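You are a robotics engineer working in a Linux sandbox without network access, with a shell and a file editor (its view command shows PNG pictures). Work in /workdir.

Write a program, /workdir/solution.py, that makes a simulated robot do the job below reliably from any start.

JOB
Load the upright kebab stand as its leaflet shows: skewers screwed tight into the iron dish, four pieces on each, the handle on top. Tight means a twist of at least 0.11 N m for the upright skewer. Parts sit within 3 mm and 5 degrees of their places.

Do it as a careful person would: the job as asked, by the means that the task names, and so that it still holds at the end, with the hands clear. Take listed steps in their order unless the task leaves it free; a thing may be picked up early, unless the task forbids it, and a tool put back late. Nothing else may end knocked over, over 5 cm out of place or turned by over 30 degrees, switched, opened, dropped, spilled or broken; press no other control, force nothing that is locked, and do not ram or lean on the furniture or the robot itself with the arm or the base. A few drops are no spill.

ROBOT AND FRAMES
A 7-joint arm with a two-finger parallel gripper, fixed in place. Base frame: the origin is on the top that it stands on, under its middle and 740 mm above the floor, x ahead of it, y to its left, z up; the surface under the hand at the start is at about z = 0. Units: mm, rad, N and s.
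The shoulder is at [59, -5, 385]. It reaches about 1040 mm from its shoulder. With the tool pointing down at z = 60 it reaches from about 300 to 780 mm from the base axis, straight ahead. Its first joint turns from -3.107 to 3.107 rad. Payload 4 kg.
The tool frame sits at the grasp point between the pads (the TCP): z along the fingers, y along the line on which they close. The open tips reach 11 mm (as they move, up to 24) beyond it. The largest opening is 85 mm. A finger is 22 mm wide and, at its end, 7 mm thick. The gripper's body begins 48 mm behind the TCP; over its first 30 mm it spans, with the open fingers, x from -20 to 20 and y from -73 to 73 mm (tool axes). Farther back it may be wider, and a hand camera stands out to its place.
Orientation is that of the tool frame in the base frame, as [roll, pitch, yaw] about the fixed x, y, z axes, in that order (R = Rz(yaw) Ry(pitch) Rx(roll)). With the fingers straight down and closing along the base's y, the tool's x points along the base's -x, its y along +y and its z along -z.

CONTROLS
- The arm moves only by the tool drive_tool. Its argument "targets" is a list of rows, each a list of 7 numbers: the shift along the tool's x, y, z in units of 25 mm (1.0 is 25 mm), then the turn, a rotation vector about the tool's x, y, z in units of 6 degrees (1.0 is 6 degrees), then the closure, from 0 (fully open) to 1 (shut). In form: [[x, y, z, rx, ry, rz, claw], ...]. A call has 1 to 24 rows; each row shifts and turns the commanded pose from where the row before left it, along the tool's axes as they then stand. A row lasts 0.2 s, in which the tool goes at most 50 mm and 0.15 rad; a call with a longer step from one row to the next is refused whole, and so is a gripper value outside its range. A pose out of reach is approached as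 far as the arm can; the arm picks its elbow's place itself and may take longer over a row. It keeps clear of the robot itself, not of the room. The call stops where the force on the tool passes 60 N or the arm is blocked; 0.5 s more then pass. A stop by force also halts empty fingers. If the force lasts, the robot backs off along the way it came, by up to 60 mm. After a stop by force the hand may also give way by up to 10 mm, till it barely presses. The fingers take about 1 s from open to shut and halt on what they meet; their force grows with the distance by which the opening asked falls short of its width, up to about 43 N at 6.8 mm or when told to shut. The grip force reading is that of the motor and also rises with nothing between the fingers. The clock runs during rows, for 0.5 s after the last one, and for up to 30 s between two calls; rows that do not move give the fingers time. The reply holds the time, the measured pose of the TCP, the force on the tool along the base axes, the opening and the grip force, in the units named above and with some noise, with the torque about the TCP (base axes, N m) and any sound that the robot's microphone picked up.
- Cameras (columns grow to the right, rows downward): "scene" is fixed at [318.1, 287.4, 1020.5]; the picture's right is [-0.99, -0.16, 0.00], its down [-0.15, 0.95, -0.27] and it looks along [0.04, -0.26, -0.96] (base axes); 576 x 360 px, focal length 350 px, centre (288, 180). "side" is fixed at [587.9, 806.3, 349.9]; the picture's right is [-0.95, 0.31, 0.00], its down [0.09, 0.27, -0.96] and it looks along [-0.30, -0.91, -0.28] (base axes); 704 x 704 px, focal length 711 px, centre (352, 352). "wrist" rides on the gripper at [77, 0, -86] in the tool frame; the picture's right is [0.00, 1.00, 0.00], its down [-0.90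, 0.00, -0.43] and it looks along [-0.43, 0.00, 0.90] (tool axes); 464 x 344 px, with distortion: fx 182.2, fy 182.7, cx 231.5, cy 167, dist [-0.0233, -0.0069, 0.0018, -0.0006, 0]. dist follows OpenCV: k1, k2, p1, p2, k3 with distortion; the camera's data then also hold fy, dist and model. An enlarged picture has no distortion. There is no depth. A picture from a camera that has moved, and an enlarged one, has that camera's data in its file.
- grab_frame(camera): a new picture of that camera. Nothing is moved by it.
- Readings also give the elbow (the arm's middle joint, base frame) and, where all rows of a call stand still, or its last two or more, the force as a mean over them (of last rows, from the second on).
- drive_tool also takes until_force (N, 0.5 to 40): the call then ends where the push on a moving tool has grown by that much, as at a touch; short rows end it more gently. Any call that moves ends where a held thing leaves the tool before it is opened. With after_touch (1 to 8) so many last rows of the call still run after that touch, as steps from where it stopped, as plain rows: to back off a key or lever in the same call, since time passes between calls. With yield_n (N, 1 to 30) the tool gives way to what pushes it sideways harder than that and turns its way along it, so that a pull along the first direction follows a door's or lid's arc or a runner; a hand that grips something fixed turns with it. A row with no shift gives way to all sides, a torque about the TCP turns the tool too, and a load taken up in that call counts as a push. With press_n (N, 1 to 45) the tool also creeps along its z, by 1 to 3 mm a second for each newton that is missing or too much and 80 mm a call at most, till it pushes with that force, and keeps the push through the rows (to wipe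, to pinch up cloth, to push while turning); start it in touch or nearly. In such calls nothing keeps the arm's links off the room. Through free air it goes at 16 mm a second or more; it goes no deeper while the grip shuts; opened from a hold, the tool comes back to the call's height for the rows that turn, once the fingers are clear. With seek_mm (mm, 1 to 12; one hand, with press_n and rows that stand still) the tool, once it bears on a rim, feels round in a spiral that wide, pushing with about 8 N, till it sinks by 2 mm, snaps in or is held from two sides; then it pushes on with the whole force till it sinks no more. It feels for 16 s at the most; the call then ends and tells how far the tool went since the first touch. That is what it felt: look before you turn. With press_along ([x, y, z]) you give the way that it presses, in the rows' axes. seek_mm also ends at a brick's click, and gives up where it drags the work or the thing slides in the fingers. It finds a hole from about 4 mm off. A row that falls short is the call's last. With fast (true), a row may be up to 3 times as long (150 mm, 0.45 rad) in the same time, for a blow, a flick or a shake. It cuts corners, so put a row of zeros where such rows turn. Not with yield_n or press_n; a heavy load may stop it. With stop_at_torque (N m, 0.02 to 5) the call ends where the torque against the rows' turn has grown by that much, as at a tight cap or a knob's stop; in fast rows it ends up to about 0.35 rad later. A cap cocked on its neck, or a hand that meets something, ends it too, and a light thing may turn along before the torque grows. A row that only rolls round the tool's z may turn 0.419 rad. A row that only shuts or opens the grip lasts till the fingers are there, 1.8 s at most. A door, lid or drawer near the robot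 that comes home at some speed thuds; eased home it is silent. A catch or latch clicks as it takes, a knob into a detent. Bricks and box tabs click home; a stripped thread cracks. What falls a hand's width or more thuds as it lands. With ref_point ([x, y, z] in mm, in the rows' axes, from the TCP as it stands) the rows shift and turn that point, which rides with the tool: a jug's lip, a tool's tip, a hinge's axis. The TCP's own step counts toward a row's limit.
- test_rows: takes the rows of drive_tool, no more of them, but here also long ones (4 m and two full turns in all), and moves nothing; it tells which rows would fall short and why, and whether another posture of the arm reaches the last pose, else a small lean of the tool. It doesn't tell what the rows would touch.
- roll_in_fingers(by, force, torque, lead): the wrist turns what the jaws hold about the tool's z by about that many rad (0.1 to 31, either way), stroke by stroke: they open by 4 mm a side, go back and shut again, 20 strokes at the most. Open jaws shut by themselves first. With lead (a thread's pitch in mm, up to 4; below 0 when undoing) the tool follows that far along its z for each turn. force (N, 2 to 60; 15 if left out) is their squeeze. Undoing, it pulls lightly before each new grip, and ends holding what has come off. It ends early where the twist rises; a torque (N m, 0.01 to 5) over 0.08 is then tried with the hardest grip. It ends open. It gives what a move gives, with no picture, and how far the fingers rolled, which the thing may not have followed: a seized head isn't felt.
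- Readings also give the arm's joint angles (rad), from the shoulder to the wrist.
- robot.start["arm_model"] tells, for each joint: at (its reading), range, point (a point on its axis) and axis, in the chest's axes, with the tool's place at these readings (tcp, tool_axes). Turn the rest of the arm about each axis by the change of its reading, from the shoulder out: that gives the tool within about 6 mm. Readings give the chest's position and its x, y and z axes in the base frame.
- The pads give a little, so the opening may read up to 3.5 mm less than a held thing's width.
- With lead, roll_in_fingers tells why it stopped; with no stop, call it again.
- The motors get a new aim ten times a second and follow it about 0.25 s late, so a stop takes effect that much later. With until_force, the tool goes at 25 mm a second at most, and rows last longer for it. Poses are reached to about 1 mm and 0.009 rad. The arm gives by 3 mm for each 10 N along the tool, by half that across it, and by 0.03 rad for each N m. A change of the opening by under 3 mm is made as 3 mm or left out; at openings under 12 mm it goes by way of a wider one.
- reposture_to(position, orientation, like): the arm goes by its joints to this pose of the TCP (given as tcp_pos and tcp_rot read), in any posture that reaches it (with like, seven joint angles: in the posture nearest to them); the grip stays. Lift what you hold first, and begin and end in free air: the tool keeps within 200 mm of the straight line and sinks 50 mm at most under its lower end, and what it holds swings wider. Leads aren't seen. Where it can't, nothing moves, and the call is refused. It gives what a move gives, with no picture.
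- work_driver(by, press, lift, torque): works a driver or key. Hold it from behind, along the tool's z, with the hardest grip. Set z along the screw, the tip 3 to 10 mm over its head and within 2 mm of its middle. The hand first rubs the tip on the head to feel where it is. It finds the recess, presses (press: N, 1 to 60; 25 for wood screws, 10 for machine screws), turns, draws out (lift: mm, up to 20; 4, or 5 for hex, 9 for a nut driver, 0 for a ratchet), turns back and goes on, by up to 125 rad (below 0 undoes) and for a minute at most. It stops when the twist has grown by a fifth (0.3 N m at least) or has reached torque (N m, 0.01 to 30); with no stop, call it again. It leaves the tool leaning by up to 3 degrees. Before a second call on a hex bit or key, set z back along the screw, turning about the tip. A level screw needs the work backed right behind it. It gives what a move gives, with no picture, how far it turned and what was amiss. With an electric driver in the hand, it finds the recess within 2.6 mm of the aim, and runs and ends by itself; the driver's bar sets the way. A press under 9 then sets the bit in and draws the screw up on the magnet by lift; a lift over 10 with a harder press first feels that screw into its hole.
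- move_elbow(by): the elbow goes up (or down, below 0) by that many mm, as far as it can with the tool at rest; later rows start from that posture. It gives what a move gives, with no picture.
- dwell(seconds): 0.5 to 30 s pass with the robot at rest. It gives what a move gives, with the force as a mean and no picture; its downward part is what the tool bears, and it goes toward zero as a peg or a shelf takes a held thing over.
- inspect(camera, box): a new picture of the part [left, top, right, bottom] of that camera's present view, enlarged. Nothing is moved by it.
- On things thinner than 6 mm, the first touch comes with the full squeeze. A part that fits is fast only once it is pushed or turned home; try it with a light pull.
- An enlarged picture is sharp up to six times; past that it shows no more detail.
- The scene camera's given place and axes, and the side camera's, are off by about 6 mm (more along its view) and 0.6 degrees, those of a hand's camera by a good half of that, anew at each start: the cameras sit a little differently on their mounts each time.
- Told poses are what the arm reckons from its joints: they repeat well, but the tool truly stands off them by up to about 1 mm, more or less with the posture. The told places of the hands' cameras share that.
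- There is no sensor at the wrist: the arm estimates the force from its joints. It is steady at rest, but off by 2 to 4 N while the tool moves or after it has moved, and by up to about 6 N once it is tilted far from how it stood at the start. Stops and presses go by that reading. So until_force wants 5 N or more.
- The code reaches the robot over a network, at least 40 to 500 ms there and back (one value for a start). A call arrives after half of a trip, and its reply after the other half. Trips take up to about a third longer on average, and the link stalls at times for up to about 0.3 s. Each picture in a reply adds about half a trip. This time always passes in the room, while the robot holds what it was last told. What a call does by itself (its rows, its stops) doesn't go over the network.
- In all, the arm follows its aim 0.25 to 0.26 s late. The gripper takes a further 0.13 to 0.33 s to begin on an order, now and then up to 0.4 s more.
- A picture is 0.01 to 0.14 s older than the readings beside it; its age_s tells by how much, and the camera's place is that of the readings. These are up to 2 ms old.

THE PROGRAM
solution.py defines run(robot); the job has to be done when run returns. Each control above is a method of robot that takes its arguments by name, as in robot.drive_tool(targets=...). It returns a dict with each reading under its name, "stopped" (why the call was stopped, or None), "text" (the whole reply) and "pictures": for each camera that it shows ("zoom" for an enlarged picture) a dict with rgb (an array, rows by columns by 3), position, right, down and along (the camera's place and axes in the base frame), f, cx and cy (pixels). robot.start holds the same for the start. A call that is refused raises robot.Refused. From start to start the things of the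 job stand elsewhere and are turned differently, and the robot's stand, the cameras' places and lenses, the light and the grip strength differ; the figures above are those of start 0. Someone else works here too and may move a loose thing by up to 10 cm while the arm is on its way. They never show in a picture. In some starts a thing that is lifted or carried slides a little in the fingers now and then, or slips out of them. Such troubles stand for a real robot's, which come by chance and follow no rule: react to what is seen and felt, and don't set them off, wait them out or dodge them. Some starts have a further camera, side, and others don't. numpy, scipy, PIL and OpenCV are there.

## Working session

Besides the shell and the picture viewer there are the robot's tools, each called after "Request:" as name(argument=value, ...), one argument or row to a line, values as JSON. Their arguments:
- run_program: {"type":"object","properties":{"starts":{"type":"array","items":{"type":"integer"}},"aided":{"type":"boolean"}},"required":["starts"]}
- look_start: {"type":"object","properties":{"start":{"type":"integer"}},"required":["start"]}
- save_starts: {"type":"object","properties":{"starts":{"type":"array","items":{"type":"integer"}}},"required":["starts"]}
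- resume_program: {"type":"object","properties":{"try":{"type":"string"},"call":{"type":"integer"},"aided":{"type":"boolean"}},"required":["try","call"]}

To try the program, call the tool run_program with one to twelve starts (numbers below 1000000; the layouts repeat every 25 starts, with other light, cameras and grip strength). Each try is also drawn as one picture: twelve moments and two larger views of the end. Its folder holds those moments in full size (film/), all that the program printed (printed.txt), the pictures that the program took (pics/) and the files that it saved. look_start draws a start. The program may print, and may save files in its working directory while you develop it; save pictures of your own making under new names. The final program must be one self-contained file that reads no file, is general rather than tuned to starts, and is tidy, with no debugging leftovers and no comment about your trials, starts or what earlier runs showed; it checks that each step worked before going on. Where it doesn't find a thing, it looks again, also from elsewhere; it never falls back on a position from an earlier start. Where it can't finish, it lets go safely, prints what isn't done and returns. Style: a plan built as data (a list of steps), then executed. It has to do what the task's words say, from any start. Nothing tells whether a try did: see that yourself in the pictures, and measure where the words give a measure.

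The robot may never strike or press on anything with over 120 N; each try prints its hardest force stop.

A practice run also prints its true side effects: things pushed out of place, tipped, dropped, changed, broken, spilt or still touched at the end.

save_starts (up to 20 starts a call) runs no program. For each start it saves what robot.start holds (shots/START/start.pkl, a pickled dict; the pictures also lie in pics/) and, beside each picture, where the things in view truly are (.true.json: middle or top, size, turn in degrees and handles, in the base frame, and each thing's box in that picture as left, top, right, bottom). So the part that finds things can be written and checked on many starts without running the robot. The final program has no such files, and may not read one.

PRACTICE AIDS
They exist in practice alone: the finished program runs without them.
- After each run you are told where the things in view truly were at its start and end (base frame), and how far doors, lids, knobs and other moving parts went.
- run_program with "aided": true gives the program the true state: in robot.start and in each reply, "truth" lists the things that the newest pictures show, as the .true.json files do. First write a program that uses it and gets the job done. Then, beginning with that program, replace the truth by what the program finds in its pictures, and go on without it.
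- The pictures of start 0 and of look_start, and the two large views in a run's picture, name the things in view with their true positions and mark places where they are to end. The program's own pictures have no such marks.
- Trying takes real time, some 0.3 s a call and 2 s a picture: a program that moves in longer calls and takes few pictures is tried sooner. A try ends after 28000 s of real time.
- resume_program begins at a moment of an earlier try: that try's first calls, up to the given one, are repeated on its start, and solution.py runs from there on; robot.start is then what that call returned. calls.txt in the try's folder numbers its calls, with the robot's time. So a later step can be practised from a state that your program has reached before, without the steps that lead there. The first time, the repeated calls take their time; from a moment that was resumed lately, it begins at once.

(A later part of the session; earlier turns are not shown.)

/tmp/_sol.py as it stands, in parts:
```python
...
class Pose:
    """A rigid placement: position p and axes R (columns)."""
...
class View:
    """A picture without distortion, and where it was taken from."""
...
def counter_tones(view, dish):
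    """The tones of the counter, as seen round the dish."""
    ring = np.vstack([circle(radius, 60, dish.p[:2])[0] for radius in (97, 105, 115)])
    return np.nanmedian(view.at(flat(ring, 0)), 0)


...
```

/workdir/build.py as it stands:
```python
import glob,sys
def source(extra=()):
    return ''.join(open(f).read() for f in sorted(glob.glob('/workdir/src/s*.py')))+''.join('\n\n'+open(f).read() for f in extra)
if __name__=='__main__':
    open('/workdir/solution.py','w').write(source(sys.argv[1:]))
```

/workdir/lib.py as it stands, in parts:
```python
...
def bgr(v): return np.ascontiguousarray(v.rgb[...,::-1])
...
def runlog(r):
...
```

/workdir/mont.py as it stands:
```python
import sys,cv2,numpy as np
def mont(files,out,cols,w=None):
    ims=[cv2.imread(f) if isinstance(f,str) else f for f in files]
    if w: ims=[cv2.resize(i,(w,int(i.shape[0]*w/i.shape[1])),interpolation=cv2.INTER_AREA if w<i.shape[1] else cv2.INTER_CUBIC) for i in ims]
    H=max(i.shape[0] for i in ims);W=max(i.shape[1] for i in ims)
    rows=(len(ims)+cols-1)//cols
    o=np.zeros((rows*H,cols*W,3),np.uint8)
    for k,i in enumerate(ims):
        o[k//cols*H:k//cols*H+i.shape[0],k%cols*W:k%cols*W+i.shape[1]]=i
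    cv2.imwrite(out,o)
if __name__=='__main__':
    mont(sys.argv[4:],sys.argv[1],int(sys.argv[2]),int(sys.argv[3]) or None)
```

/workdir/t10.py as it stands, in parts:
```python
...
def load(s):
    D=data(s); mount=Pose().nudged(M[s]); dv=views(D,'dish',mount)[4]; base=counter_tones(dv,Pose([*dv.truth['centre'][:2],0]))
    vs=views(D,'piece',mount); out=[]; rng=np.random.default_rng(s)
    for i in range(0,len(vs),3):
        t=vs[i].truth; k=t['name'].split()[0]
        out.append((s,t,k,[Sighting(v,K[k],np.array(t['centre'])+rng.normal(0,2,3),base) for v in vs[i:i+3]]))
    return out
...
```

```bash
cd /workdir && cat src/s9a_hands.py src/s9b_job.py src/s9c_plan.py
```

```text
# --------------------------------------------------------------------------
# Gripping and carrying
# --------------------------------------------------------------------------

LEANS = (0, 6, 12, 18, 24, 30, 36, 42, 48, 54)
TOUCH = 7.0


class Hold:
    """How a part is gripped: at which height on its axis, how far the fingers may pass that, and the openings."""

    def __init__(self, part, turn=0.0, play=6.0):
        self.turn = turn
        if part.kind:
            self.height, self.room = 0.0, part.underside - 3.5
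            self.width = 2 * part.half[0 if abs(np.sin(turn)) > 0.7 else 1]
            self.shut, self.open = self.width - 2.0, self.width + 2 * play
        else:
            self.height, self.room, self.width = ((20.0, 9.5, KNOB_WIDTH) if part.name == "handle"
                                                  else (SKEWER_LENGTH - 30, 16.0, ROD_WIDTH))
            self.shut, self.open = 0.0, self.width + 3 * play

    def grasp(self, lean, shy=0.0):
        """The tool's pose in the part's frame; `shy` holds the fingers back."""
        beyond = (self.room - PAD_HALF_WIDTH * abs(np.sin(lean))) / np.cos(lean)
        return hand_at(UP * self.height, hand_axes(self.turn, lean), tip_depth(self.width) - beyond + shy)


class Move:
    """A chosen way to take a part and the poses to which it is then to go."""

    def __init__(self, cost, part, hold, grasp, poses):
        self.cost, self.part, self.hold, self.grasp, self.poses = cost, part, hold, grasp, poses


def backed(pose, by):
    return pose.shifted(-pose.axis * by)


def steepness(pose):
    """The cost of a leaning hand; it is higher where the camera hangs low."""
    lean = angle_between(pose.axis, -UP) / DEG
    return lean * (0.6 if pose.R[2, 0] < 0 else 0.5) + 4 * max(lean - 45, 0)


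class Hands:
    """Picks parts up, carries them and puts them down."""

    def __init__(self, arm, world, eyes):
        self.arm, self.world, self.eyes = arm, world, eyes
        self.part = self.hold = self.in_hand = None
        self.shunned = []

    def strain(self, poses, opening, solids, least=1.5):
        """The cost of having the hand at these poses: infinite if it cannot be, high where it went wrong before."""
        if not all(reachable(pose) for pose in poses):
            return np.inf
        gap = clearance(poses, self.arm.balls(opening, np.zeros((0, 4))), solids).min()
        if gap < least:
            return np.inf
        spans = [norm(wrist_of(pose) - SHOULDER) for pose in poses]
        cost = 3 * max(5 - gap, 0) + 0.3 * max(WRIST_REACH[0] + 20 - min(spans), max(spans) - WRIST_REACH[1] + 20, 0)
        cost += 0.3 * max(abs(twist_of(poses[0])) / DEG - 135, 0)
        for bad in self.shunned:
            if norm(bad.p - poses[-1].p) < 25 and abs(bad.R[:, 1] @ poses[-1].R[:, 1]) > 0.9:
                cost += 40 if angle_between(bad.axis, poses[-1].axis) > 9 * DEG else 80
        return cost

    def taking(self, part, turn, lean, solids):
        """The cheapest hold on the part from this direction: its cost, the hold and the tool's pose on the part."""
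        best = (np.inf, None, None)
        for shy, play in itertools.product((0, 2, 4, 7, 10), (6.0, 3.0)):
            hold = Hold(part, turn, play)
            grasp, cost = hold.grasp(lean, shy), 4 * shy + 2 * (6 - play)
            pose = part.pose @ grasp
            if cost < best[0]:
                cost += max(self.strain([backed(pose, 45), backed(pose, 20), pose], hold.open, solids),
                            self.strain([pose.raised(30), pose], hold.width, solids))
                best = min(best, (cost, hold, grasp), key=lambda option: option[0])
        return best

    def choose(self, part, places, original=None, liking=lambda turn: 0.0):
        """The best move of the part to one of the places, or None. A place is a cost and the part's poses there."""
        solids = self.world.solids(but=original or part)
        options = []
        for turn, lean in itertools.product(range(0, 360, 15 if part.round else 90), {*LEANS, *np.negative(LEANS)}):
            grasp = Hold(part, turn * DEG).grasp(lean * DEG)
            cost = steepness(part.pose @ grasp) + steepness(places[0][1][0] @ grasp) + liking(turn)
            options.append((cost + 0.02 * abs(twist_of(part.pose @ grasp)) / DEG, turn * DEG, lean * DEG))
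        best, limit = None, 300.0
        for cost, turn, lean in sorted(options):
            if cost >= limit:
                break
            taking, hold, grasp = self.taking(part, turn, lean, solids)
            for extra, poses in places:
                if cost + taking + extra < limit:
                    total = cost + taking + extra + self.strain([pose @ grasp for pose in poses], hold.open, solids)
                    if total < limit:
                        best, limit = Move(total, part, hold, grasp, poses), total
        note("choose", [], part.name, best and (round(best.cost), round(angle_between(best.grasp.axis, -UP) / DEG * np.sign(-best.grasp.R[2, 0])), best.hold.open).__repr__(), (WORLD(self.world), ))  # dev
        return best

    def go(self, pose, then):
        """Travels to the pose from which the others are to be reached; they are shunned if that cannot be."""
        try:
            self.arm.travel(pose, then=then)
        except Unreachable:
            self.shunned.append(then[-1])
            raise

    def approach(self, pose, within=1.2):
        """Comes in along the fingers, feeling for anything in the way."""
        arm = self.arm
        start = backed(pose, min(32.0, norm(pose.p - arm.pose.p)))
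        if norm(start.p - arm.pose.p) > 1.5:
            arm.line(start)
        if self.feel(pose, 4.0) and norm(pose.p - arm.pose.p) > 2.0:
            note("blocked", [], pose.local(arm.pose.p), arm.force)  # dev
            self.shunned.append(pose)
            arm.line(start)
            raise Trouble("something is in the way of the fingers")
        arm.settle(pose, within=within)

    def feel(self, goal, step, force=TOUCH):
        """Moves until the goal or a touch, and tells whether it touched. A touch counts once it is felt twice."""
        arm, last = self.arm, None
        for _ in range(4):
            if not arm.line(goal, step, until_force=force):
                return False
            note("felt", [], arm.reply["stopped"][:60], norm(goal.p - arm.pose.p))  # dev
            if norm(goal.p - arm.pose.p) < 1.2 or last is not None and norm(arm.pose.p - last) < 1.2:
                break
            last = arm.pose.p
        return True

    def take(self, move, original=None):
        """Grips the part."""
        arm, part, hold = self.arm, move.part, move.hold
        pose = part.pose @ move.grasp
        arm.grip(hold.open)
        self.go(backed(pose, 32), [pose])
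        self.approach(pose)
        seen = arm.pose.inverse() @ part.pose
        arm.grip(hold.shut)
        self.world.loose.remove(original or part)
        self.part, self.hold = part, hold
        note("take", [], part.name, arm.opening, arm.reply["grasp_force"], pose.local(arm.pose.p))  # dev
        if not self.holding():
            self.world.loose.append(Part(part.name, part.pose, 6.0))
            self.let_go()
            arm.line(backed(arm.pose, 40))
            raise Trouble(f"the {part.name} is not between the fingers")
        middle = seen(UP * hold.height)
        self.carry(seen.turned(swing(seen.axis, seen.axis * [1, 0, 1]), middle).shifted(middle * [0, -1, 0]))

    def lift(self):
        if self.arm.line(self.arm.pose.raised(30), 8.0) or not self.holding():
            raise Trouble(f"the {self.part.name} did not come up")

    def carry(self, in_hand):
        self.in_hand, self.arm.load = in_hand, self.part.balls(in_hand)

    def holding(self):
        least = max(self.hold.shut + 0.5, self.hold.width - 3.6) if self.part else np.inf
        return least <= self.arm.opening <= self.hold.width + 3.0 if self.part else False

    def held_pose(self):
        return self.arm.pose @ self.in_hand

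    def for_part(self, pose):
        """The tool's pose that has the held part at this one."""
        return pose @ self.in_hand.inverse()

    def bring(self, poses):
        """Carries the part to the first of these poses."""
        self.go(self.for_part(poses[0]), [self.for_part(pose) for pose in poses[1:]])
        if not self.holding():
            raise Trouble(f"the {self.part.name} slipped out")

    def place(self, pose, within=1.2):
        """Moves the part straight to the pose, with its underside true."""
        self.arm.line(self.for_part(pose), 15.0)
        self.arm.settle(self.for_part(pose), self.in_hand(-UP * self.part.underside), within)

    def let_go(self):
        self.arm.grip(self.hold.open)
        self.part = self.in_hand = self.arm.load = None

    def spots(self, part, near):
        """Free places on the slate where the part could stand upright."""
        return [(3.0 * rank, [pose.raised(30), pose]) for rank, spot in enumerate(self.world.free_spots(near)[:6])
                for pose in (Pose(spot + UP * part.underside, spin(turn * DEG)) for turn in range(0, 360, 30))]

    def set_down(self, poses=None):
        """Stands the held part on the slate and leaves it there."""
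        arm, part = self.arm, self.part
        if poses is None:
            solids, grasp = self.world.solids(), self.in_hand.inverse()
            poses = min(self.spots(part, arm.pose.p), key=lambda place: place[0] + self.strain(
                [pose @ grasp for pose in place[1]], self.hold.open, solids, 0.5))[1]
        self.bring(poses)
        self.place(poses[-1].raised(12))
        self.feel(self.for_part(poses[-1].raised(1.0)), 1.5, 5.0)
        self.let_go()
        self.world.loose.append(Part(part.name, poses[-1], 3.0))
        arm.line(backed(arm.pose, 45))
        return self.world.loose[-1]

    def move_to_slate(self, piece):
        """Stands a measured piece on a free spot, upright if it can; gives it as it is then, or None."""
        guises = [(0, piece)]
        if piece.pose.tilt > 50 * DEG:
            guises += [(30, piece.flipped()), (150, piece.as_it_lies())]
        best = (np.inf, None)
        for cost, guise in guises:
            move = self.choose(guise, self.spots(guise, piece.pose.p), piece) if cost + 45 < best[0] else None
            if move and cost + move.cost < best[0]:
                best = (cost + move.cost, move)
        if best[1] is None:
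            return None
        self.take(best[1], piece)
        self.lift()
        return self.set_down(best[1].poses)

    def swing_round(self, pose, centre, angle, opening, solids, least):
        """The poses of the hand round the upright through the centre, as far toward the angle as it can go."""
        path = [pose]
        for turn in np.arange(1, abs(angle) // (4 * DEG) + 1) * 4 * DEG * np.sign(angle):
            pose = path[0].turned(spin(turn), centre)
            if not reachable(pose) or abs(posture(pose)[6]) > 2.7 and abs(posture(pose)[6]) > abs(posture(path[-1])[6]):
                break
            path.append(pose)
        gaps = clearance(path, self.arm.balls(opening, np.zeros((0, 4))), solids)
        return path[1:int(np.argmax(np.append(gaps, -1) < least))]

    def sweep(self, centre, angle, solids, lead=0.0):
        """Turns the hand about the upright through the centre, sinking by the lead; tells how far it turned."""
        arm = self.arm
        start = arm.pose
        path = self.swing_round(start, centre, angle, arm.opening, solids, 3.0)
        path = [pose.raised(-lead * (k + 1) * 4 / 360) for k, pose in enumerate(path)]
        while path and not arm.can_follow(path):
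            path = path[:-4]
        if not path:
            return 0.0
        turned = len(path) * 4 * DEG
        if angle_between(start.axis, -UP) < 0.015 and norm((start.p - centre)[:2]) < 0.8:
            stopped = arm.roll(-np.sign(angle) * turned, lead * turned / (2 * np.pi))
        else:
            stopped = arm.follow(path)
        if stopped:
            raise Trouble(f"the hand was stopped in its turn ({stopped})")
        return turned


# --------------------------------------------------------------------------
# The steps of the job
# --------------------------------------------------------------------------

THREAD_TURNS = 4.0
TIGHT = 0.17
NUT_STEP = 6 * DEG
TIP = BOSS_TOP + SKEWER_LENGTH
LEDGE = BOSS_TOP + ROD_TOP
HANDLE_SEAT = LEDGE + 1.0


def ring(radius, count, phase=0.0):
    return [heading(phase + k * 2 * np.pi / count) * radius for k in range(count)]


class Job:
    """Each step checks its own result, raises Trouble if that is lacking, and can then be tried again."""

    def __init__(self, robot):
        self.world = World()
        self.arm = Arm(robot, self.world.solids)
        self.eyes = Eyes(robot, self.arm, self.world)
        self.hands = Hands(self.arm, self.world, self.eyes)
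        self.posts = []
        self.wound = {}

    def survey(self):
        self.eyes.survey()

    def calibrate(self):
        self.eyes.calibrate()

    def chart(self):
        """Also settles the order of the studs: the one that is hardest to get round comes first."""
        self.eyes.chart()
        reaches = [norm((self.world.dish(at) - SHOULDER)[:2]) for at in POSTS]
        self.posts = sorted(range(len(POSTS)), key=lambda k: -abs(reaches[k] - 450))

    def on_post(self, k, height, turn=0.0):
        """A pose on the axis of a stud, with x pointing away from the dish's middle."""
        return self.world.dish @ Pose(POSTS[k] + UP * height, spin(bearing(POSTS[k]) + turn))

    def over(self, target, k, height):
        """The target, moved onto the stud's axis as it was last measured."""
        return Pose(self.on_post(k, height).p, target.R)

    # Skewers

    def stand_skewer(self, number):
        """Sets a skewer on its stud and starts the thread."""
        world, arm, hands, k = self.world, self.arm, self.hands, self.posts[number]
        part = self.eyes.skewer()
        places = [(0.0, [self.on_post(k, STUD_TOP + 50, turn), self.on_post(k, BOSS_TOP, turn - 70 * DEG),
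                         self.on_post(k, BOSS_TOP, turn - 35 * DEG), self.on_post(k, BOSS_TOP, turn)])
                  for turn in np.arange(0, 360, 20) * DEG]
        move = hands.choose(part, places)
        if move is None:
            part.snags += 1
            raise Trouble("no way to grip the skewer")
        poses = move.poses
        hands.take(move)
        hands.lift()
        hands.bring([poses[0], poses[-1], poses[1]])
        self.eyes.stand()
        view = self.eyes.cameras.close(hands.held_pose()([[0, 0, 0], [0, 0, ROD_TOP]]), 18)
        pose, support = fit(SKEWER, hands.held_pose(), [view], spread(0.7, 0.5, 0.4, 0.01), 8)
        note("held skewer", [view], support, hands.held_pose().local(pose.p), angle_between(pose.axis, hands.held_pose().axis) / DEG)  # dev
        if support < 0.35:
            raise Trouble("the skewer has shifted in the fingers")
< truncated lines 328-349 >
...rld, arm, hands, k = self.world, self.arm, self.hands, self.posts[number]
        skewer = world.stacks[k][0]
        hold, lean = self.best_stroke(k)
        grasp = hold.grasp(lean)
        pose = self.on_post(k, skewer.pose.p[2]) @ grasp
        arm.grip(hold.open)
        hands.go(pose.raised(60), [pose])
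        self.eyes.stand()
        pose = self.on_post(k, skewer.pose.p[2]) @ grasp
        arm.line(pose.raised(45))
        if hands.feel(pose, 5.0):
            raise Trouble("the fingers do not get round the skewer")
        centre, solids, pinched = self.on_post(k, 0).p, world.solids(but=skewer), grasp.local(UP * hold.height)
        for _ in range(30):
            left = THREAD_TURNS * 2 * np.pi - self.wound[k]
            if left < 30 * DEG:
                break
            hands.sweep(centre, left, solids)
            arm.settle(hand_at(at_height(centre, arm.pose(pinched)[2]), hand_axes(arm.pose.yaw, lean), pinched[2]),
                       pinched, 0.6)
            arm.grip(hold.shut)
            if not ROD_WIDTH - 3.6 < arm.opening < ROD_WIDTH + 3:
                raise Trouble("the skewer is not between the fingers")
            force = arm.force  # dev
            turned = hands.sweep(centre, -left, solids, PITCH)
            self.wound[k] += turned
            note("stroke", [], turned / DEG, lean / DEG, force, arm.force, arm.joints[[2, 4, 6]])  # dev
            arm.grip(hold.open)
        else:
            raise Trouble("there is no room to turn the skewer")
        arm.line(arm.pose.raised(60))
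        skewer.pose = Pose(POSTS[k] + UP * BOSS_TOP)

    def best_stroke(self, k):
        """A hold on this skewer, and the lean that allows long strokes round it."""
        skewer = self.world.stacks[k][0]
        solids, centre = self.world.solids(but=skewer), self.on_post(k, 0).p
        best = (0.0, None, None)
        for lean in np.array([0, 6, -6, 12, -12, 18, -18, 26, -26]) * DEG:
            if 5.4 * (1 - abs(lean)) <= best[0]:
                break
            for hold in (Hold(skewer, turn * DEG) for turn in range(0, 360, 45)):
                pose = self.on_post(k, BOSS_TOP) @ hold.grasp(lean)
                if self.hands.strain([pose.raised(60), pose], hold.open, solids, 4.0) < 30:
                    arc = 4 * DEG * sum(len(self.hands.swing_round(pose, centre, way, hold.open, solids, 4.0))
                                        for way in (-2 * np.pi, 2 * np.pi))
                    merit = arc * (1 - abs(lean)) - 0.02 * abs(twist_of(pose) - twist_of(self.arm.pose))
                    best = max(best, (merit, hold, lean), key=lambda stroke: stroke[0])
        if best[1] is None:
            raise Unreachable("there is no room to turn the skewer")
        return best[1:]

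    def tighten(self, number):
        """Turns the knurled nut a little at a time, until it holds the twist or begins to turn the heavy dish."""
        world, arm, hands, k = self.world, self.arm, self.hands, self.posts[number]
        opening = NUT_WIDTH + 10.5
        lean, azimuth, arc = self.best_pinch(k, opening)

        def pinch(turned):
            return hand_at(self.on_post(k, BOSS_TOP + NUT_HEIGHT / 2).p, hand_axes(azimuth - turned, lean), 13.5)

        arm.grip(opening)
        hands.go(backed(pinch(0), 70), [pinch(arc), pinch(0)])
        self.eyes.stand()
        hands.approach(pinch(0), 0.6)
        turned, tight, yaws, twists = 0.0, False, [world.dish.yaw], []
        while not tight and len(yaws) < 20:
            if turned + NUT_STEP > arc:
                arm.follow([pinch(angle) for angle in np.linspace(turned, 0, 8)])
                turned = 0.0
            arm.grip(0.0)
            if not NUT_WIDTH - 3.6 < arm.opening < NUT_WIDTH + 3:
                raise Trouble("the nut is not between the fingers")
            arm.follow([pinch(turned + share * NUT_STEP) for share in (0.5, 1.0)], 2.0)
            turned += NUT_STEP
            held = self.twist_about(k)
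            arm.grip(opening)
            twists.append(held - self.twist_about(k))
            self.eyes.stand()
            yaws.append(world.dish.yaw)
            dish_follows = wrap(yaws[-2] - yaws[-1]) > 1.5 * DEG and wrap(yaws[0] - yaws[-1]) > 2 * DEG
            tight = dish_follows or sum(twist >= TIGHT for twist in twists[-3:]) >= 2
            note("pinch", [], lean / DEG, arc / DEG, len(yaws) - 1, twists[-1], wrap(yaws[-1] - yaws[0]) / DEG, TRUTH(self, "dish"))  # dev
        arm.line(backed(arm.pose, 70))
        if not tight:
            self.wound[k] -= 3 * np.pi
            self.wind(number)
            raise Trouble("the skewer is not tight yet")

    def twist_about(self, k):
        arm = self.arm
        return arm.torque[2] + np.cross(arm.pose.p - self.on_post(k, 0).p, arm.force)[2] / 1000

    def best_pinch(self, k, opening):
        """The lean and turn at which the fingers get round the nut, and how far they can turn it from there."""
        solids, nut = self.world.solids(), self.on_post(k, BOSS_TOP + NUT_HEIGHT / 2).p
        best = (np.inf, None, None, None)
        for (cost, lean), turn in itertools.product(((0, 37), (5, 33), (10, 42), (20, -45), (25, -50), (25, -40)),
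                                                    np.arange(0, 360, 8) * DEG):
            pose = hand_at(nut, hand_axes(turn, lean * DEG), 13.5)
            if cost < best[0]:
                cost += self.hands.strain([backed(pose, 70), backed(pose, 35), pose], opening, solids, 1.0)
            if cost < best[0]:
                path = self.hands.swing_round(pose, nut, -41 * DEG, opening, solids, 1.0)
                if len(path) >= 3:
                    cost += 4 * (10 - len(path)) + self.hands.strain([backed(path[-1], 70), backed(path[-1], 35)], opening, solids)
                    best = min(best, (cost, lean * DEG, turn, len(path) * 4 * DEG), key=lambda choice: choice[0])
        if best[1] is None:
            raise Unreachable("the fingers cannot get round the nut")
        return best[1:]

    # Pieces

    def threading(self, name, k):
        """A move that takes a piece of this kind onto the skewer.

        A piece that leans, lies on its side or is hard to get at is stood on the slate first.
        """
        world, eyes, hands = self.world, self.eyes, self.hands
        kind = KINDS[name]
        heights = TIP + kind.height / 2 + 40, max(world.seat(name, k).p[2] + 1, LEDGE - 12)
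        places = [(0.0 if turn % 90 == 0 else 150.0 if kind.square else 3.0,
                   [self.on_post(k, height, turn * DEG) for height in heights])
                  for turn in sorted(range(0, 360, 15), key=lambda turn: turn % 90)]
        piece, moved = eyes.piece(name), False
        for _ in range(5):
            move = hands.choose(piece, places) if piece.pose.tilt < DEG else None
            if move and (move.cost < 150 or moved):
                return move
            stood = hands.move_to_slate(piece)
            if stood is None:
                piece.snags += 1
                self.make_room(piece)
            moved = stood is not None and eyes.measure_piece(stood)
            piece = stood if moved else eyes.piece(name)
        raise Trouble(f"no way to grip the {name} piece")

    def make_room(self, piece):
        """Moves the nearest other piece away from this one."""
        near = [other for other in self.world.loose
                if other.kind and other is not piece and norm(other.pose.p - piece.pose.p) < 90]
        for other in sorted(near, key=lambda other: norm(other.pose.p - piece.pose.p)):
            if self.eyes.measure_piece(other) and self.hands.move_to_slate(other):
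                return

    def thread(self, name, number):
        world, arm, eyes, hands, k = self.world, self.arm, self.eyes, self.hands, self.posts[number]
        move = self.threading(name, k)
        part, poses = move.part, move.poses
        seat, over, past = world.seat(name, k).p[2], TIP + part.underside, poses[-1].p[2] - world.dish.p[2]
        hands.take(move)
        before = eyes.cameras.close(hands.held_pose().p, 40), arm.pose
        hands.lift()
        hands.bring(poses)
        view = eyes.stand_view(hands.held_pose()(balls_in_box(-part.half, part.half)[:, :3]))
        eyes.stand(view)
        shift, alike = hole_shift(before, (view, arm.pose), hands.in_hand @ Pose(UP * part.underside))
        note("slip", [before[0], view], name, shift, alike, ((hands.in_hand.p, hands.in_hand.R), ))  # dev
        if norm(shift) > 2.5 or alike < 0.55:
            raise Trouble(f"the {name} piece has shifted in the fingers")
        for offset in [0 * UP, *ring(1.5, 4, arm.pose.yaw)]:
            hands.place(self.over(poses[0], k, over + 5 if not norm(offset) else LEDGE + part.underside + 3).shifted(offset), 0.8)
            touched = hands.feel(hands.for_part(self.over(poses[0], k, past).shifted(offset)), 3.0, 6.0)
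            height = world.dish.local(hands.held_pose().p)[2]
            note("thread", [], offset, touched, height - part.underside, arm.force, arm.opening)  # dev
            if not hands.holding():
                raise Trouble(f"the {name} piece slipped out")
            if height - part.underside < LEDGE - 4:
                break
            if height > over - 6:
                raise Trouble(f"the {name} piece missed the skewer")
        else:
            raise Trouble(f"the {name} piece hangs on the skewer's shoulder")
        heights = np.arange(height, seat + 0.5, -1.0)
        if len(heights) > 2:
            path = [arm.pose.raised(z - height) for z in heights]
            gaps = clearance(path, arm.balls(hands.hold.open, np.zeros((0, 4))), world.solids())
            clear = [gap > 2.0 and reachable(pose) for gap, pose in zip(gaps, path)] + [False]
            hands.feel(path[max(clear.index(False) - 1, 0)], 4.0, 6.0)
        note("release", [], world.dish.local(hands.held_pose().p)[2] - seat)  # dev
        hands.let_go()
        arm.line(arm.pose.raised(max(TIP + 30 - arm.pose.p[2], 10)), 12.0)
        if not eyes.sits_on(name, k):
            raise Trouble(f"the {name} piece is not in its place")
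        part.pose = world.seat(name, k)
        world.stacks[k].append(part)

    # The handle

    def fit_handle(self):
        world, arm, hands = self.world, self.arm, self.hands
        part = self.eyes.handle()
        places = [(0.0, [world.dish @ Pose(UP * height, spin(turn * DEG)) for height in (TIP + 30, LEDGE)])
                  for turn in (0, 120, 240)]
        move = hands.choose(part, places, liking=lambda turn: 0.2 * abs(turn % 120 - 60))
        if move is None:
            raise Trouble("no way to grip the handle")
        turn = round(wrap(move.poses[0].yaw - world.dish.yaw) / (120 * DEG)) * 120 * DEG
        hands.take(move)
        hands.lift()
        hands.bring(move.poses)
        for _ in range(3):
            view = self.eyes.cameras.close(np.vstack([hands.held_pose()(POSTS), world.dish(np.add(POSTS, UP * TIP)),
                                                      world.dish(np.add(POSTS, UP * LEDGE))]), 14)
            self.eyes.stand()
            pose, support = fit(HANDLE, hands.held_pose(), [view], spread(1.5, 1.5, 2, 2), 8)
            note("held handle", [view], support, hands.held_pose().local(pose.p), rotvec(hands.held_pose().R.T @ pose.R) / DEG)  # dev
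            if support < 0.35:
                raise Trouble("the handle has shifted in the fingers")
            hands.carry(arm.pose.inverse() @ pose)
            hands.place(world.dish @ Pose(UP * (TIP + 3), spin(turn)), 0.5)
            touched = hands.feel(hands.for_part(world.dish @ Pose(UP * (LEDGE + 0.3), spin(turn))), 1.5, 9.0)
            height = world.dish.local(hands.held_pose().p)[2]
            note("pins", [], touched, height, arm.force)  # dev
            if height < TIP - 8:
                break
            hands.place(world.dish @ Pose(UP * (TIP + 30), spin(turn)))
        else:
            raise Trouble("the handle's eyes do not find the skewers")
        hands.let_go()
        part.pose = Pose(UP * HANDLE_SEAT, spin(turn))
        world.handle = part
        arm.line(backed(arm.pose, 50))

    def check_handle(self):
        world = self.world
        seat = world.dish @ world.handle.pose
        views = [self.eyes.cameras.close(seat.p, 70) for _ in self.eyes.looks(seat.p + UP * 16, 80, (-60, 60))]
        pose, support = fit(HANDLE, seat, views, spread(2, 4, 3, 2), 12)
        note("handle on", views, support, seat.local(pose.p), pose.tilt / DEG)  # dev
        if support < 0.35 or abs(pose.p[2] - seat.p[2]) > 2 or pose.tilt > 2.5 * DEG:
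            raise Trouble("the handle is not down on the skewers")

    def withdraw(self):
        arm = self.arm
        arm.line(arm.lifted(arm.pose, 300))

    def recover(self):
        """Gets the hand empty and into free air after a failed attempt."""
        arm, hands = self.arm, self.hands
        if hands.holding():
            arm.line(arm.lifted(arm.pose, min(arm.pose.p[2] + 110, 260)), 10.0)
            hands.set_down()
            return
        if hands.part:
            hands.let_go()
        arm.line(arm.lifted(arm.pose, 200), 15.0)


# --------------------------------------------------------------------------
# The plan
# --------------------------------------------------------------------------

ATTEMPTS = 6

PLAN = [
    ("find the dish, the leaflet, the rack and the slate", Job.survey, ()),
    ("calibrate the hand camera on the dish", Job.calibrate, ()),
    ("map the loose parts", Job.chart, ()),
    *((words.format(number + 1), action, (number,)) for number in range(3) for words, action in (
        ("stand skewer {} on its stud", Job.stand_skewer),
        ("run skewer {} down its thread", Job.wind),
        ("tighten skewer {}", Job.tighten))),
    *((f"thread the {name} piece on skewer {number + 1}", Job.thread, (name, number))
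      for name in ("orange", "onion", "green", "paneer") for number in range(3)),
    ("put the handle on", Job.fit_handle, ()),
    ("see that the handle is down", Job.check_handle, ()),
    ("take the hand away", Job.withdraw, ()),
]


def attempt(job, robot, words, action, arguments):
    """Tries a step until it has worked; tells whether it did."""
    for _ in range(ATTEMPTS):
        note("STEP", [], words, job.arm.reply["t"])  # dev
        try:
            action(job, *arguments)
            return True
        except (Trouble, robot.Refused) as trouble:
            print(f"{words}: {trouble}")
            note("TROUBLE", [], str(trouble))  # dev
            if STRICT: raise  # dev
        try:
            job.recover()
        except (Trouble, robot.Refused) as trouble:
            print(f"clearing up: {trouble}")
    return False


def run(robot):
    job = Job(robot)
    for index, step in enumerate(PLAN):
        if not attempt(job, robot, *step):
            print("Not done: " + "; ".join(words for words, _, _ in PLAN[index:]))
            return
    print("The kebab stand is loaded.")
```

```bash
cd /workdir && sed -n 18,75p src/s8_eyes.py; echo ------; sed -n 64,100p src/s9b_job.py
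```

```text
        self.overviews = []
        self.scene_mount, self.scene_tones, self.hand_tones = Pose(), None, None
        self.mirages = []

    def look(self, point, depth, twist):
        """Takes the hand to where its camera sees the point; the twist counts from the way out from the base."""
        out, solids, balls = bearing(point - SHOULDER), self.world.solids(), self.arm.balls()
        others = [solid for solid in solids if solid.distance(point) > 6]
        options = itertools.product((0, 25, 50, 90, 130), range(-50, 51, 10), (0, -20, 20, -45, 45))
        failures = 0
        for extra, lean, turn in sorted(options, key=lambda o: o[0] + 1.5 * abs(o[1]) + abs(o[2])):
            axes = rot(heading(out + np.pi / 2) * lean * DEG) @ hand_axes(out + twist + turn * DEG)
            pose = hand_at(point, axes, depth + extra)
            if not reachable(pose) or clearance([pose], balls, solids)[0] < 12:
                continue
            eye = pose(self.cameras.on_hand.p)
            sight = np.linspace(point + unit(eye - point) * 25, eye, 16)
            if min(solid.distance(sight).min() for solid in others) < 13:
                continue
            try:
                return self.arm.travel(pose)
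            except Unreachable:
                failures += 1
                if failures == 4:
                    break
        raise Unreachable("no place to look from")

    def looks(self, point, depth, twists):
        """Goes round these looks from the nearer end, leaving out those that cannot be had."""
        now = twist_of(self.arm.pose)
        near = [abs(twist_of(hand_at(point, hand_axes(bearing(point - SHOULDER) + t * DEG), depth)) - now)
                for t in (twists[0], twists[-1])]
        for twist in twists if near[0] <= near[1] else twists[::-1]:
            try:
                self.look(point, depth, twist * DEG)
            except Unreachable:
                continue
            yield twist

    # The layout

    def survey(self):
        """Looks from high up, here and there, until the dish, the leaflet, the rack and the slate are found."""
        middle = bearing(self.arm.pose.p - SHOULDER)
        views = [self.cameras.scene()]
        dish = spot_dish(views[0])
        if dish:
            middle = bearing(dish.p - SHOULDER)
        found = dict(leaflet=None, rack=None, slate=None)
        done = 0
        for count, (turn, radius) in enumerate([(0, 400), (50, 400), (-50, 400), (-25, 560), (25, 560),
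                                                (95, 400), (-95, 400), (140, 400), (-140, 400)], 1):
            way = middle + turn * DEG
            try:
                self.arm.travel(Pose(at_height(SHOULDER, 380) + heading(way) * radius, hand_axes(way, -15 * DEG)))
            except Unreachable:
                continue
            views += [self.cameras.wide(), self.cameras.scene()]
------
        hands.take(move)
        hands.lift()
        hands.bring([poses[0], poses[-1], poses[1]])
        self.eyes.stand()
        view = self.eyes.cameras.close(hands.held_pose()([[0, 0, 0], [0, 0, ROD_TOP]]), 18)
        pose, support = fit(SKEWER, hands.held_pose(), [view], spread(0.7, 0.5, 0.4, 0.01), 8)
        note("held skewer", [view], support, hands.held_pose().local(pose.p), angle_between(pose.axis, hands.held_pose().axis) / DEG)  # dev
        if support < 0.35:
            raise Trouble("the skewer has shifted in the fingers")
        hands.carry(arm.pose.inverse() @ pose)
        for offset in [0 * UP, *ring(1.3, 6, arm.pose.yaw), *ring(2.6, 10)]:
            hands.place(self.over(poses[0], k, STUD_TOP + 2.5).shifted(offset), 0.5)
            hands.feel(hands.for_part(self.over(poses[0], k, BOSS_TOP - 1).shifted(offset)), 1.5, 8.0)
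            foot = world.dish.local(hands.held_pose().p)[2]
            note("stud", [], offset, foot, arm.force)  # dev
            if foot < STUD_TOP - 3.2:
                break
            arm.line(arm.pose.raised(4), 4.0)
        else:
            raise Trouble("the skewer does not find its stud")
        if foot < BOSS_TOP + 1:
            raise Trouble("the skewer met no stud")
        turned = hands.sweep(hands.held_pose().p, -2 * np.pi, world.solids(), PITCH)
        hands.let_go()
        world.stacks[k].append(Part("skewer", Pose(POSTS[k] + UP * (BOSS_TOP + 2))))
        self.wound[k] = turned
        note("stood", [], turned / DEG)  # dev

    def wind(self, number):
        """Runs the skewer down its thread by the rod, until the rod slips in the fingers."""
        world, arm, hands, k = self.world, self.arm, self.hands, self.posts[number]
        skewer = world.stacks[k][0]
        hold, lean = self.best_stroke(k)
        grasp = hold.grasp(lean)
        pose = self.on_post(k, skewer.pose.p[2]) @ grasp
        arm.grip(hold.open)
        hands.go(pose.raised(60), [pose])
```

```bash
cd /workdir && cat ex/dev.py; echo -----; cat lib.py; echo -----; cat t14.py; ls; ls runs 2>/dev/null | tail -30
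```

```text
import pickle, time
STRICT = False
LOG = []
np.set_printoptions(precision=2, suppress=True, linewidth=200)
def short(v):
    if isinstance(v, tuple): return ''
    if isinstance(v, (float, np.floating)): return f'{v:.2f}'
    return str(v)
def note(tag, views, *values):
    line = tag + ' ' + ' '.join(short(v) for v in values)
    with open('log.txt', 'a') as f: f.write(f'{len(LOG)} ' + line + '\n')
    LOG.append(dict(tag=tag, values=values, views=[dict(png=cv2.imencode('.png', v.rgb)[1], told=(v.told.p, v.told.R), mount=(v.mount.p, v.mount.R), hand=(v.hand.p, v.hand.R), w=v.w, raw={k: x for k, x in v.raw.items() if k != 'rgb'}) for v in views]))
def WORLD(w):
    pp = lambda p: p and (p.p, p.R)
    part = lambda p: (p.name, pp(p.pose), p.doubt)
    return dict(fixed={k: pp(getattr(w, k)) for k in ('dish', 'leaflet', 'rack', 'slate', 'lid')}, loose=[part(p) for p in w.loose], stacks=[[part(p) for p in s] for s in w.stacks])
def TRUTH(job, name):
    if 'truth' not in job.arm.robot.start or True: return ''
    r = job.arm.robot.grab_frame(camera='wrist')
    return [(t['centre'][:2], t['yaw']) for t in r['truth'] if name in t['name']]
ATTEMPTS = 4
_read = Arm.read
USUAL = {'t','tcp_pos','tcp_rot','contact_force','mean force','wrist_torque','width','grasp_force','joint angles','stopped','text','pictures','elbow','chest position','chest axes','arm_model','truth','stops so far',"joints allow a turn about the tool's z of"}
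def _reading(self, reply):
    extra = {k: v for k, v in reply.items() if k not in USUAL}
    if extra or any(w in reply.get('text', '') for w in ('sound', 'thud', 'click', 'crack', 'heard')): note('EXTRA', [], str(extra)[:200], [l for l in reply.get('text', '').splitlines() if any(w in l for w in ('sound', 'thud', 'click', 'crack', 'heard'))])
    if reply['stopped'] and 'changed by as much' not in reply['stopped']: note('STOP', [], reply['stopped'][:200])
    return _read(self, reply)
Arm.read = _reading
_run = run
_Job = Job.__init__
JOBS = []
def _init(self, robot): JOBS.append(self); _Job(self, robot)
Job.__init__ = _init
def run(robot):
    t0 = time.time()
    try: _run(robot)
    finally:
        j = JOBS[0]; w = j.world
        pickle.dump(dict(log=LOG, tones=j.eyes.hand_tones, world={k: (getattr(w, k).p, getattr(w, k).R) for k in ('dish', 'leaflet', 'rack', 'slate', 'lid') if getattr(w, k)}), open('log.pkl', 'wb'))
        print('real', round(time.time() - t0), 'cpu', round(time.process_time()))
-----
import sys,pickle,json,glob,time,os
sys.path.insert(0,'/workdir')
from build import source
open('/tmp/_sol.py','w').write(source())
exec(compile(source(),'/tmp/_sol.py','exec'))
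from mont import mont
np.set_printoptions(precision=2,suppress=True,linewidth=170)
def start(s):
    st=pickle.load(open(f'/workdir/shots/{s}/start.pkl','rb'))
    tr={}
    for c in ('scene','wrist','side'):
        f=f'/workdir/shots/{s}/pics/000_{c}.true.json'
        if os.path.exists(f):
            for t in json.load(open(f))['things']: tr[(t['name'],tuple(t['centre']))]=t
    return st,list(tr.values())
def bgr(v): return np.ascontiguousarray(v.rgb[...,::-1])
def dots(im,px,col=(0,255,255),r=1,k=1):
    for p in np.asarray(px).reshape(-1,2):
        if np.all(np.abs(p)<1e4): cv2.circle(im,tuple(np.round(((p+.5)*k-.5)*16).astype(int).tolist()),int(r*16),col,-1,cv2.LINE_AA,4)
def label(im,t,at=(4,16),col=(0,255,255),s=.5): cv2.putText(im,str(t),at,0,s,col,1,cv2.LINE_AA)
STARTS=sorted(int(d) for d in os.listdir('/workdir/shots'))
DATA={int(d.split('start')[1]):d for d in sorted(glob.glob('/workdir/runs/01[34]_start*'))}
def data(s): return pickle.load(open(DATA[s]+'/data.pkl','rb'))
def views(D,tag,mount=Pose()):
    out=[]
    for e in D['log']:
        if e['tag']==tag:
            v=View(e['pic'],mount); v.hand=Pose(e['p'],e['R']); v.blinds=finger_solids(v.hand,e['w']); v.truth=e['truth']; v.w=e['w']; v.q=e['q']; out.append(v)
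    return out

def overlay(model,pose,v,k=2,im=None,col=(0,0,255)):
    im=cv2.resize(bgr(v),None,fx=k,fy=k,interpolation=cv2.INTER_CUBIC) if im is None else im
    pts,n=outline(model,pose,v,6); dots(im,v.project(pose(pts)),col,.9,k); return im

def runlog(r):
    d=sorted(glob.glob(f'/workdir/runs/{r}*'))[0]; L=pickle.load(open(d+'/log.pkl','rb'))
    for e in L['log']:
        vs=[]
        for x in e['views']:
            v=View({**x['raw'],'rgb':cv2.imdecode(x['png'],1)},Pose(*x['mount']),Pose(*x['told'])); v.hand=Pose(*x['hand']); v.w=x['w']; v.raw=x['raw']; v.blinds=finger_solids(v.hand,v.w); vs.append(v)
        e['views']=vs
    return L

def mkworld(W):
    w=World()
    for k,v in W['fixed'].items(): setattr(w,k,v and Pose(*v))
    w.loose=[Part(n,Pose(*p),d) for n,p,d in W['loose']]
    w.stacks=[[Part(n,Pose(*p),d) for n,p,d in s] for s in W['stacks']]
    return w
def sheet(ims,cols,out='v/a.png',w=464):
    mont([cv2.resize(i,(w,int(w*.75)),interpolation=cv2.INTER_AREA) for i in ims],out,cols)
-----
from lib import *
import warnings; warnings.simplefilter('ignore')
def regain(v,g):
    if g==1: return v
    u=View({**v.raw,'rgb':np.clip(v.rgb.astype(float)*g,0,255).astype(np.uint8)},v.mount,v.told); u.blinds=v.blinds; return u
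if __name__=='__main__':
  cache='/tmp/charts.pkl'
  sets=[]
  for d in sorted(glob.glob('runs/02[01345]_start*')):
    if not os.path.exists(d+'/log.pkl'): continue
    L=runlog(d[5:]+('' if d[-1]!='1' or 1 else '')) if 0 else None
    raw=pickle.load(open(d+'/log.pkl','rb')); es=[e for e in raw['log'] if e['tag']=='chart']
    if not es: continue
    vs=[]
    for x in es[0]['views']:
        v=View({**x['raw'],'rgb':cv2.imdecode(x['png'],1)},Pose(*x['mount']),Pose(*x['told'])); v.raw=x['raw']; v.blinds=finger_solids(Pose(*x['hand']),x['w']); vs.append(v)
    s=int(d.split('start')[1]); sets.append((s,vs,raw['tones'],{k:Pose(*p) for k,p in raw['world'].items()}))
  for target in (None,5.55,4.6):
    res={k:([],[]) for k in KINDS}
    for s,vs,base,W in sets:
        g=1 if target is None else (np.exp(target)-12)/(np.exp(base[0])-12)
        if target and base[0]>5.4: continue
        vs=[regain(v,g) for v in vs]
        if g!=1:
            r,gg=np.exp(base[0]+0.55*base[1]+.15*(base[2]+0)),0
            base=np.nanmedian([counter_tones(v,W['dish']) for v in vs],0)
        tr=start(s%25)[1]
        for k in KINDS:
            T=[np.array(t['centre']) for t in tr if k in t['name']]; best=[0]*len(T); fp=[]
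            for v in vs:
                for sc,p in spot_blobs(v,base,k,at_height(W['slate'].p,22),330):
                    ray=unit(p-v.pose.p); dist=[norm(np.cross(t-p,ray)) for t in T]; j=int(np.argmin(dist))
                    b=W['leaflet'].local(p)
                    if dist[j]<18: best[j]=max(best[j],sc)
                    elif not (b[1]>0 and abs(b[0])<210): fp.append((round(sc,2),s,*p[:2].round().astype(int).tolist()))
            res[k][0].extend((round(b,2),s) for b in best); res[k][1].extend(fp)
    print('target',target)
    for k in KINDS: print(' ',k,'worst',sorted(res[k][0])[:7],'\n      false',sorted(res[k][1])[::-1][:5],sum(f[0]>.45 for f in res[k][1]))
build.py
dims.py
ex
keep_020.py
lib.py
m1.py
m2.py
mont.py
mounts.pkl
pics
runs
shots
solution.py
src
start0
t1.py
t10.py
t11.py
t12.py
t13.py
t14.py
t2.py
t3.py
t4.py
t5.py
t6.py
t7.py
t8.py
t9.py
truths.txt
v
014_start102
014_start110
014_start122
014_start16
014_start3
014_start7
014_start9
015_start0
016_start0
017_start0
018_start0
019_start0
020_start0
020_start1
020_start16
020_start2
021_start201
021_start203
021_start204
021_start205
021_start206
021_start208
021_start210
021_start211
021_start212
021_start213
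021_start221
021_start222
022_start206
022_start212
```

```bash
cd /workdir; grep -n "TROUBLE\|chart" runs/021_start203/log.txt | head; cat > t15.py <<'E'
from lib import *
L=runlog('021_start203')
e=[e for e in L['log'] if e['tag']=='chart'][0]
print(L['tones'])
mont([cv2.resize(bgr(v),None,fx=1.5,fy=1.5) for v in e['views'][:2]],'v/a.png',1)
E
python t15.py
```

```text
5:17 chart 0.85 [-36.66 297.75   0.  ] 8 [('or', 488, 568), ('or', 115, 557), ('or', 145, 479), ('on', 279, 593), ('on', 156, 348), ('gr', 336, 523), ('gr', 356, 600), ('gr', 177, 570)]
122:388 TROUBLE the orange is not between the fingers
137:429 TROUBLE the onion is not between the fingers
209:644 TROUBLE no paneer piece is in sight
211:657 TROUBLE no paneer piece is in sight
213:670 TROUBLE no paneer piece is in sight
215:682 TROUBLE no paneer piece is in sight
[5.56 0.01 0.12]
```

View /workdir/v/a.png

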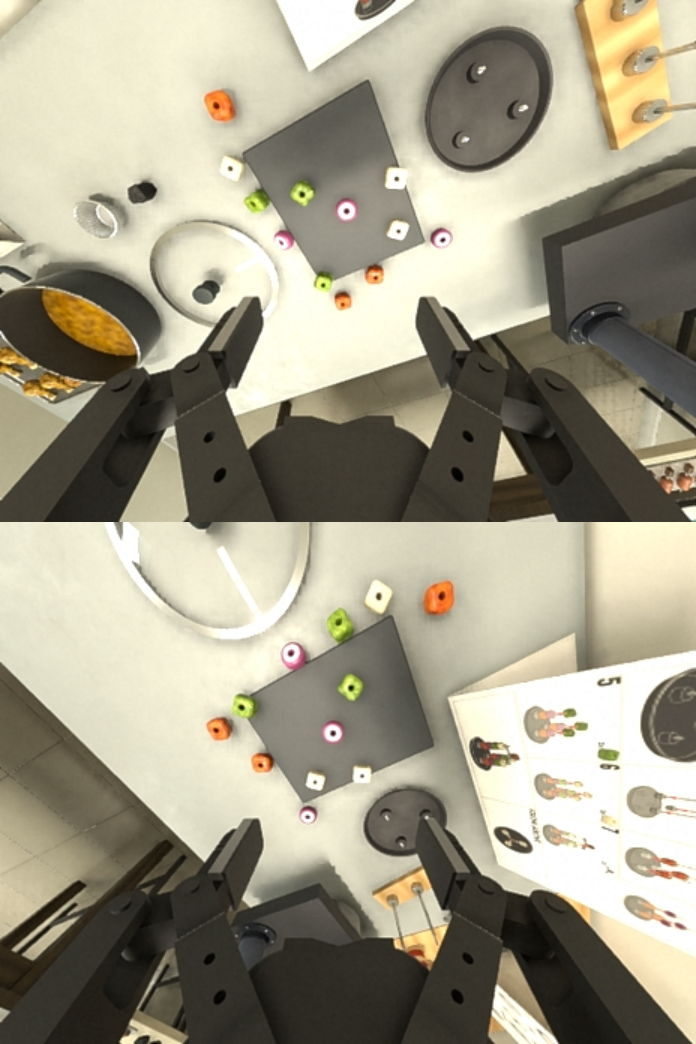

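```bash
cd /workdir && cat > t15.py <<'E'
from lib import *
import warnings; warnings.simplefilter('ignore')
for d in sorted(glob.glob('runs/021_start*')):
    raw=pickle.load(open(d+'/log.pkl','rb'))
    if 'dish' not in raw['world']: continue
    dish=Pose(*raw['world']['dish']); out=[]
    for e in raw['log']:
        if e['tag'] in('chart','calibrate'):
            for x in e['views']:
                v=View({**x['raw'],'rgb':cv2.imdecode(x['png'],1)},Pose(*x['mount']),Pose(*x['told']))
                out.append(e['tag'][:2]+'%.2f'%counter_tones(v,dish)[0])
    print(d[-3:],raw['tones'],*out[:9])
E
python t15.py
```

```text
201 [ 5.26 -0.03  0.02] ca5.23 ca5.28 ca5.16 ca5.21 ca5.19 ca5.14 ch5.26 ch5.22 ch5.14
203 [5.56 0.01 0.12] ca5.55 ca5.56 ca5.44 ca5.39 ca5.41 ca5.44 ch5.39 ch5.28 ch5.43
204 [ 5.03 -0.03  0.07] ca5.04 ca5.03 ca4.97 ca4.98 ca5.08 ca5.08 ch5.06 ch4.98 ch5.04
205 None ca5.14 ca5.06 ca5.00 ca4.98 ca5.05 ca5.03 ca5.18 ca5.10 ca5.07
206 [ 5.18 -0.07 -0.01] ca5.18 ca5.18 ca5.20 ca5.10 ca5.03 ca5.05 ch5.27 ch5.24 ch5.22
208 [5.06 0.01 0.12] ca5.07 ca5.05 ca4.99 ca4.96 ca5.08 ca5.01 ch4.96 ch5.08 ch5.10
210 [5.08 0.03 0.08] ca5.10 ca5.06 ca5.10 ca5.01 ca4.97 ca4.99 ch5.08 ch5.00 ch5.06
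211 [ 4.9  -0.04  0.05] ca4.92 ca4.87 ca4.86 ca4.81 ca4.84 ca4.76 ch4.86 ch4.85 ch4.82
212 [ 5.04 -0.01  0.06] ca5.05 ca5.00 ca4.92 ca4.98 ca5.05 ca4.94 ch4.95 ch5.00 ch4.95
213 [5.04 0.03 0.11] ca5.02 ca5.07 ca5.03 ca4.90 ca4.98 ca4.95 ch4.96 ch4.97 ch5.06
222 [ 5.19 -0.06 -0.01] ca5.16 ca5.04 ca4.96 ca5.07 ca5.07 ca5.10 ch5.01 ch5.18 ch5.18
```

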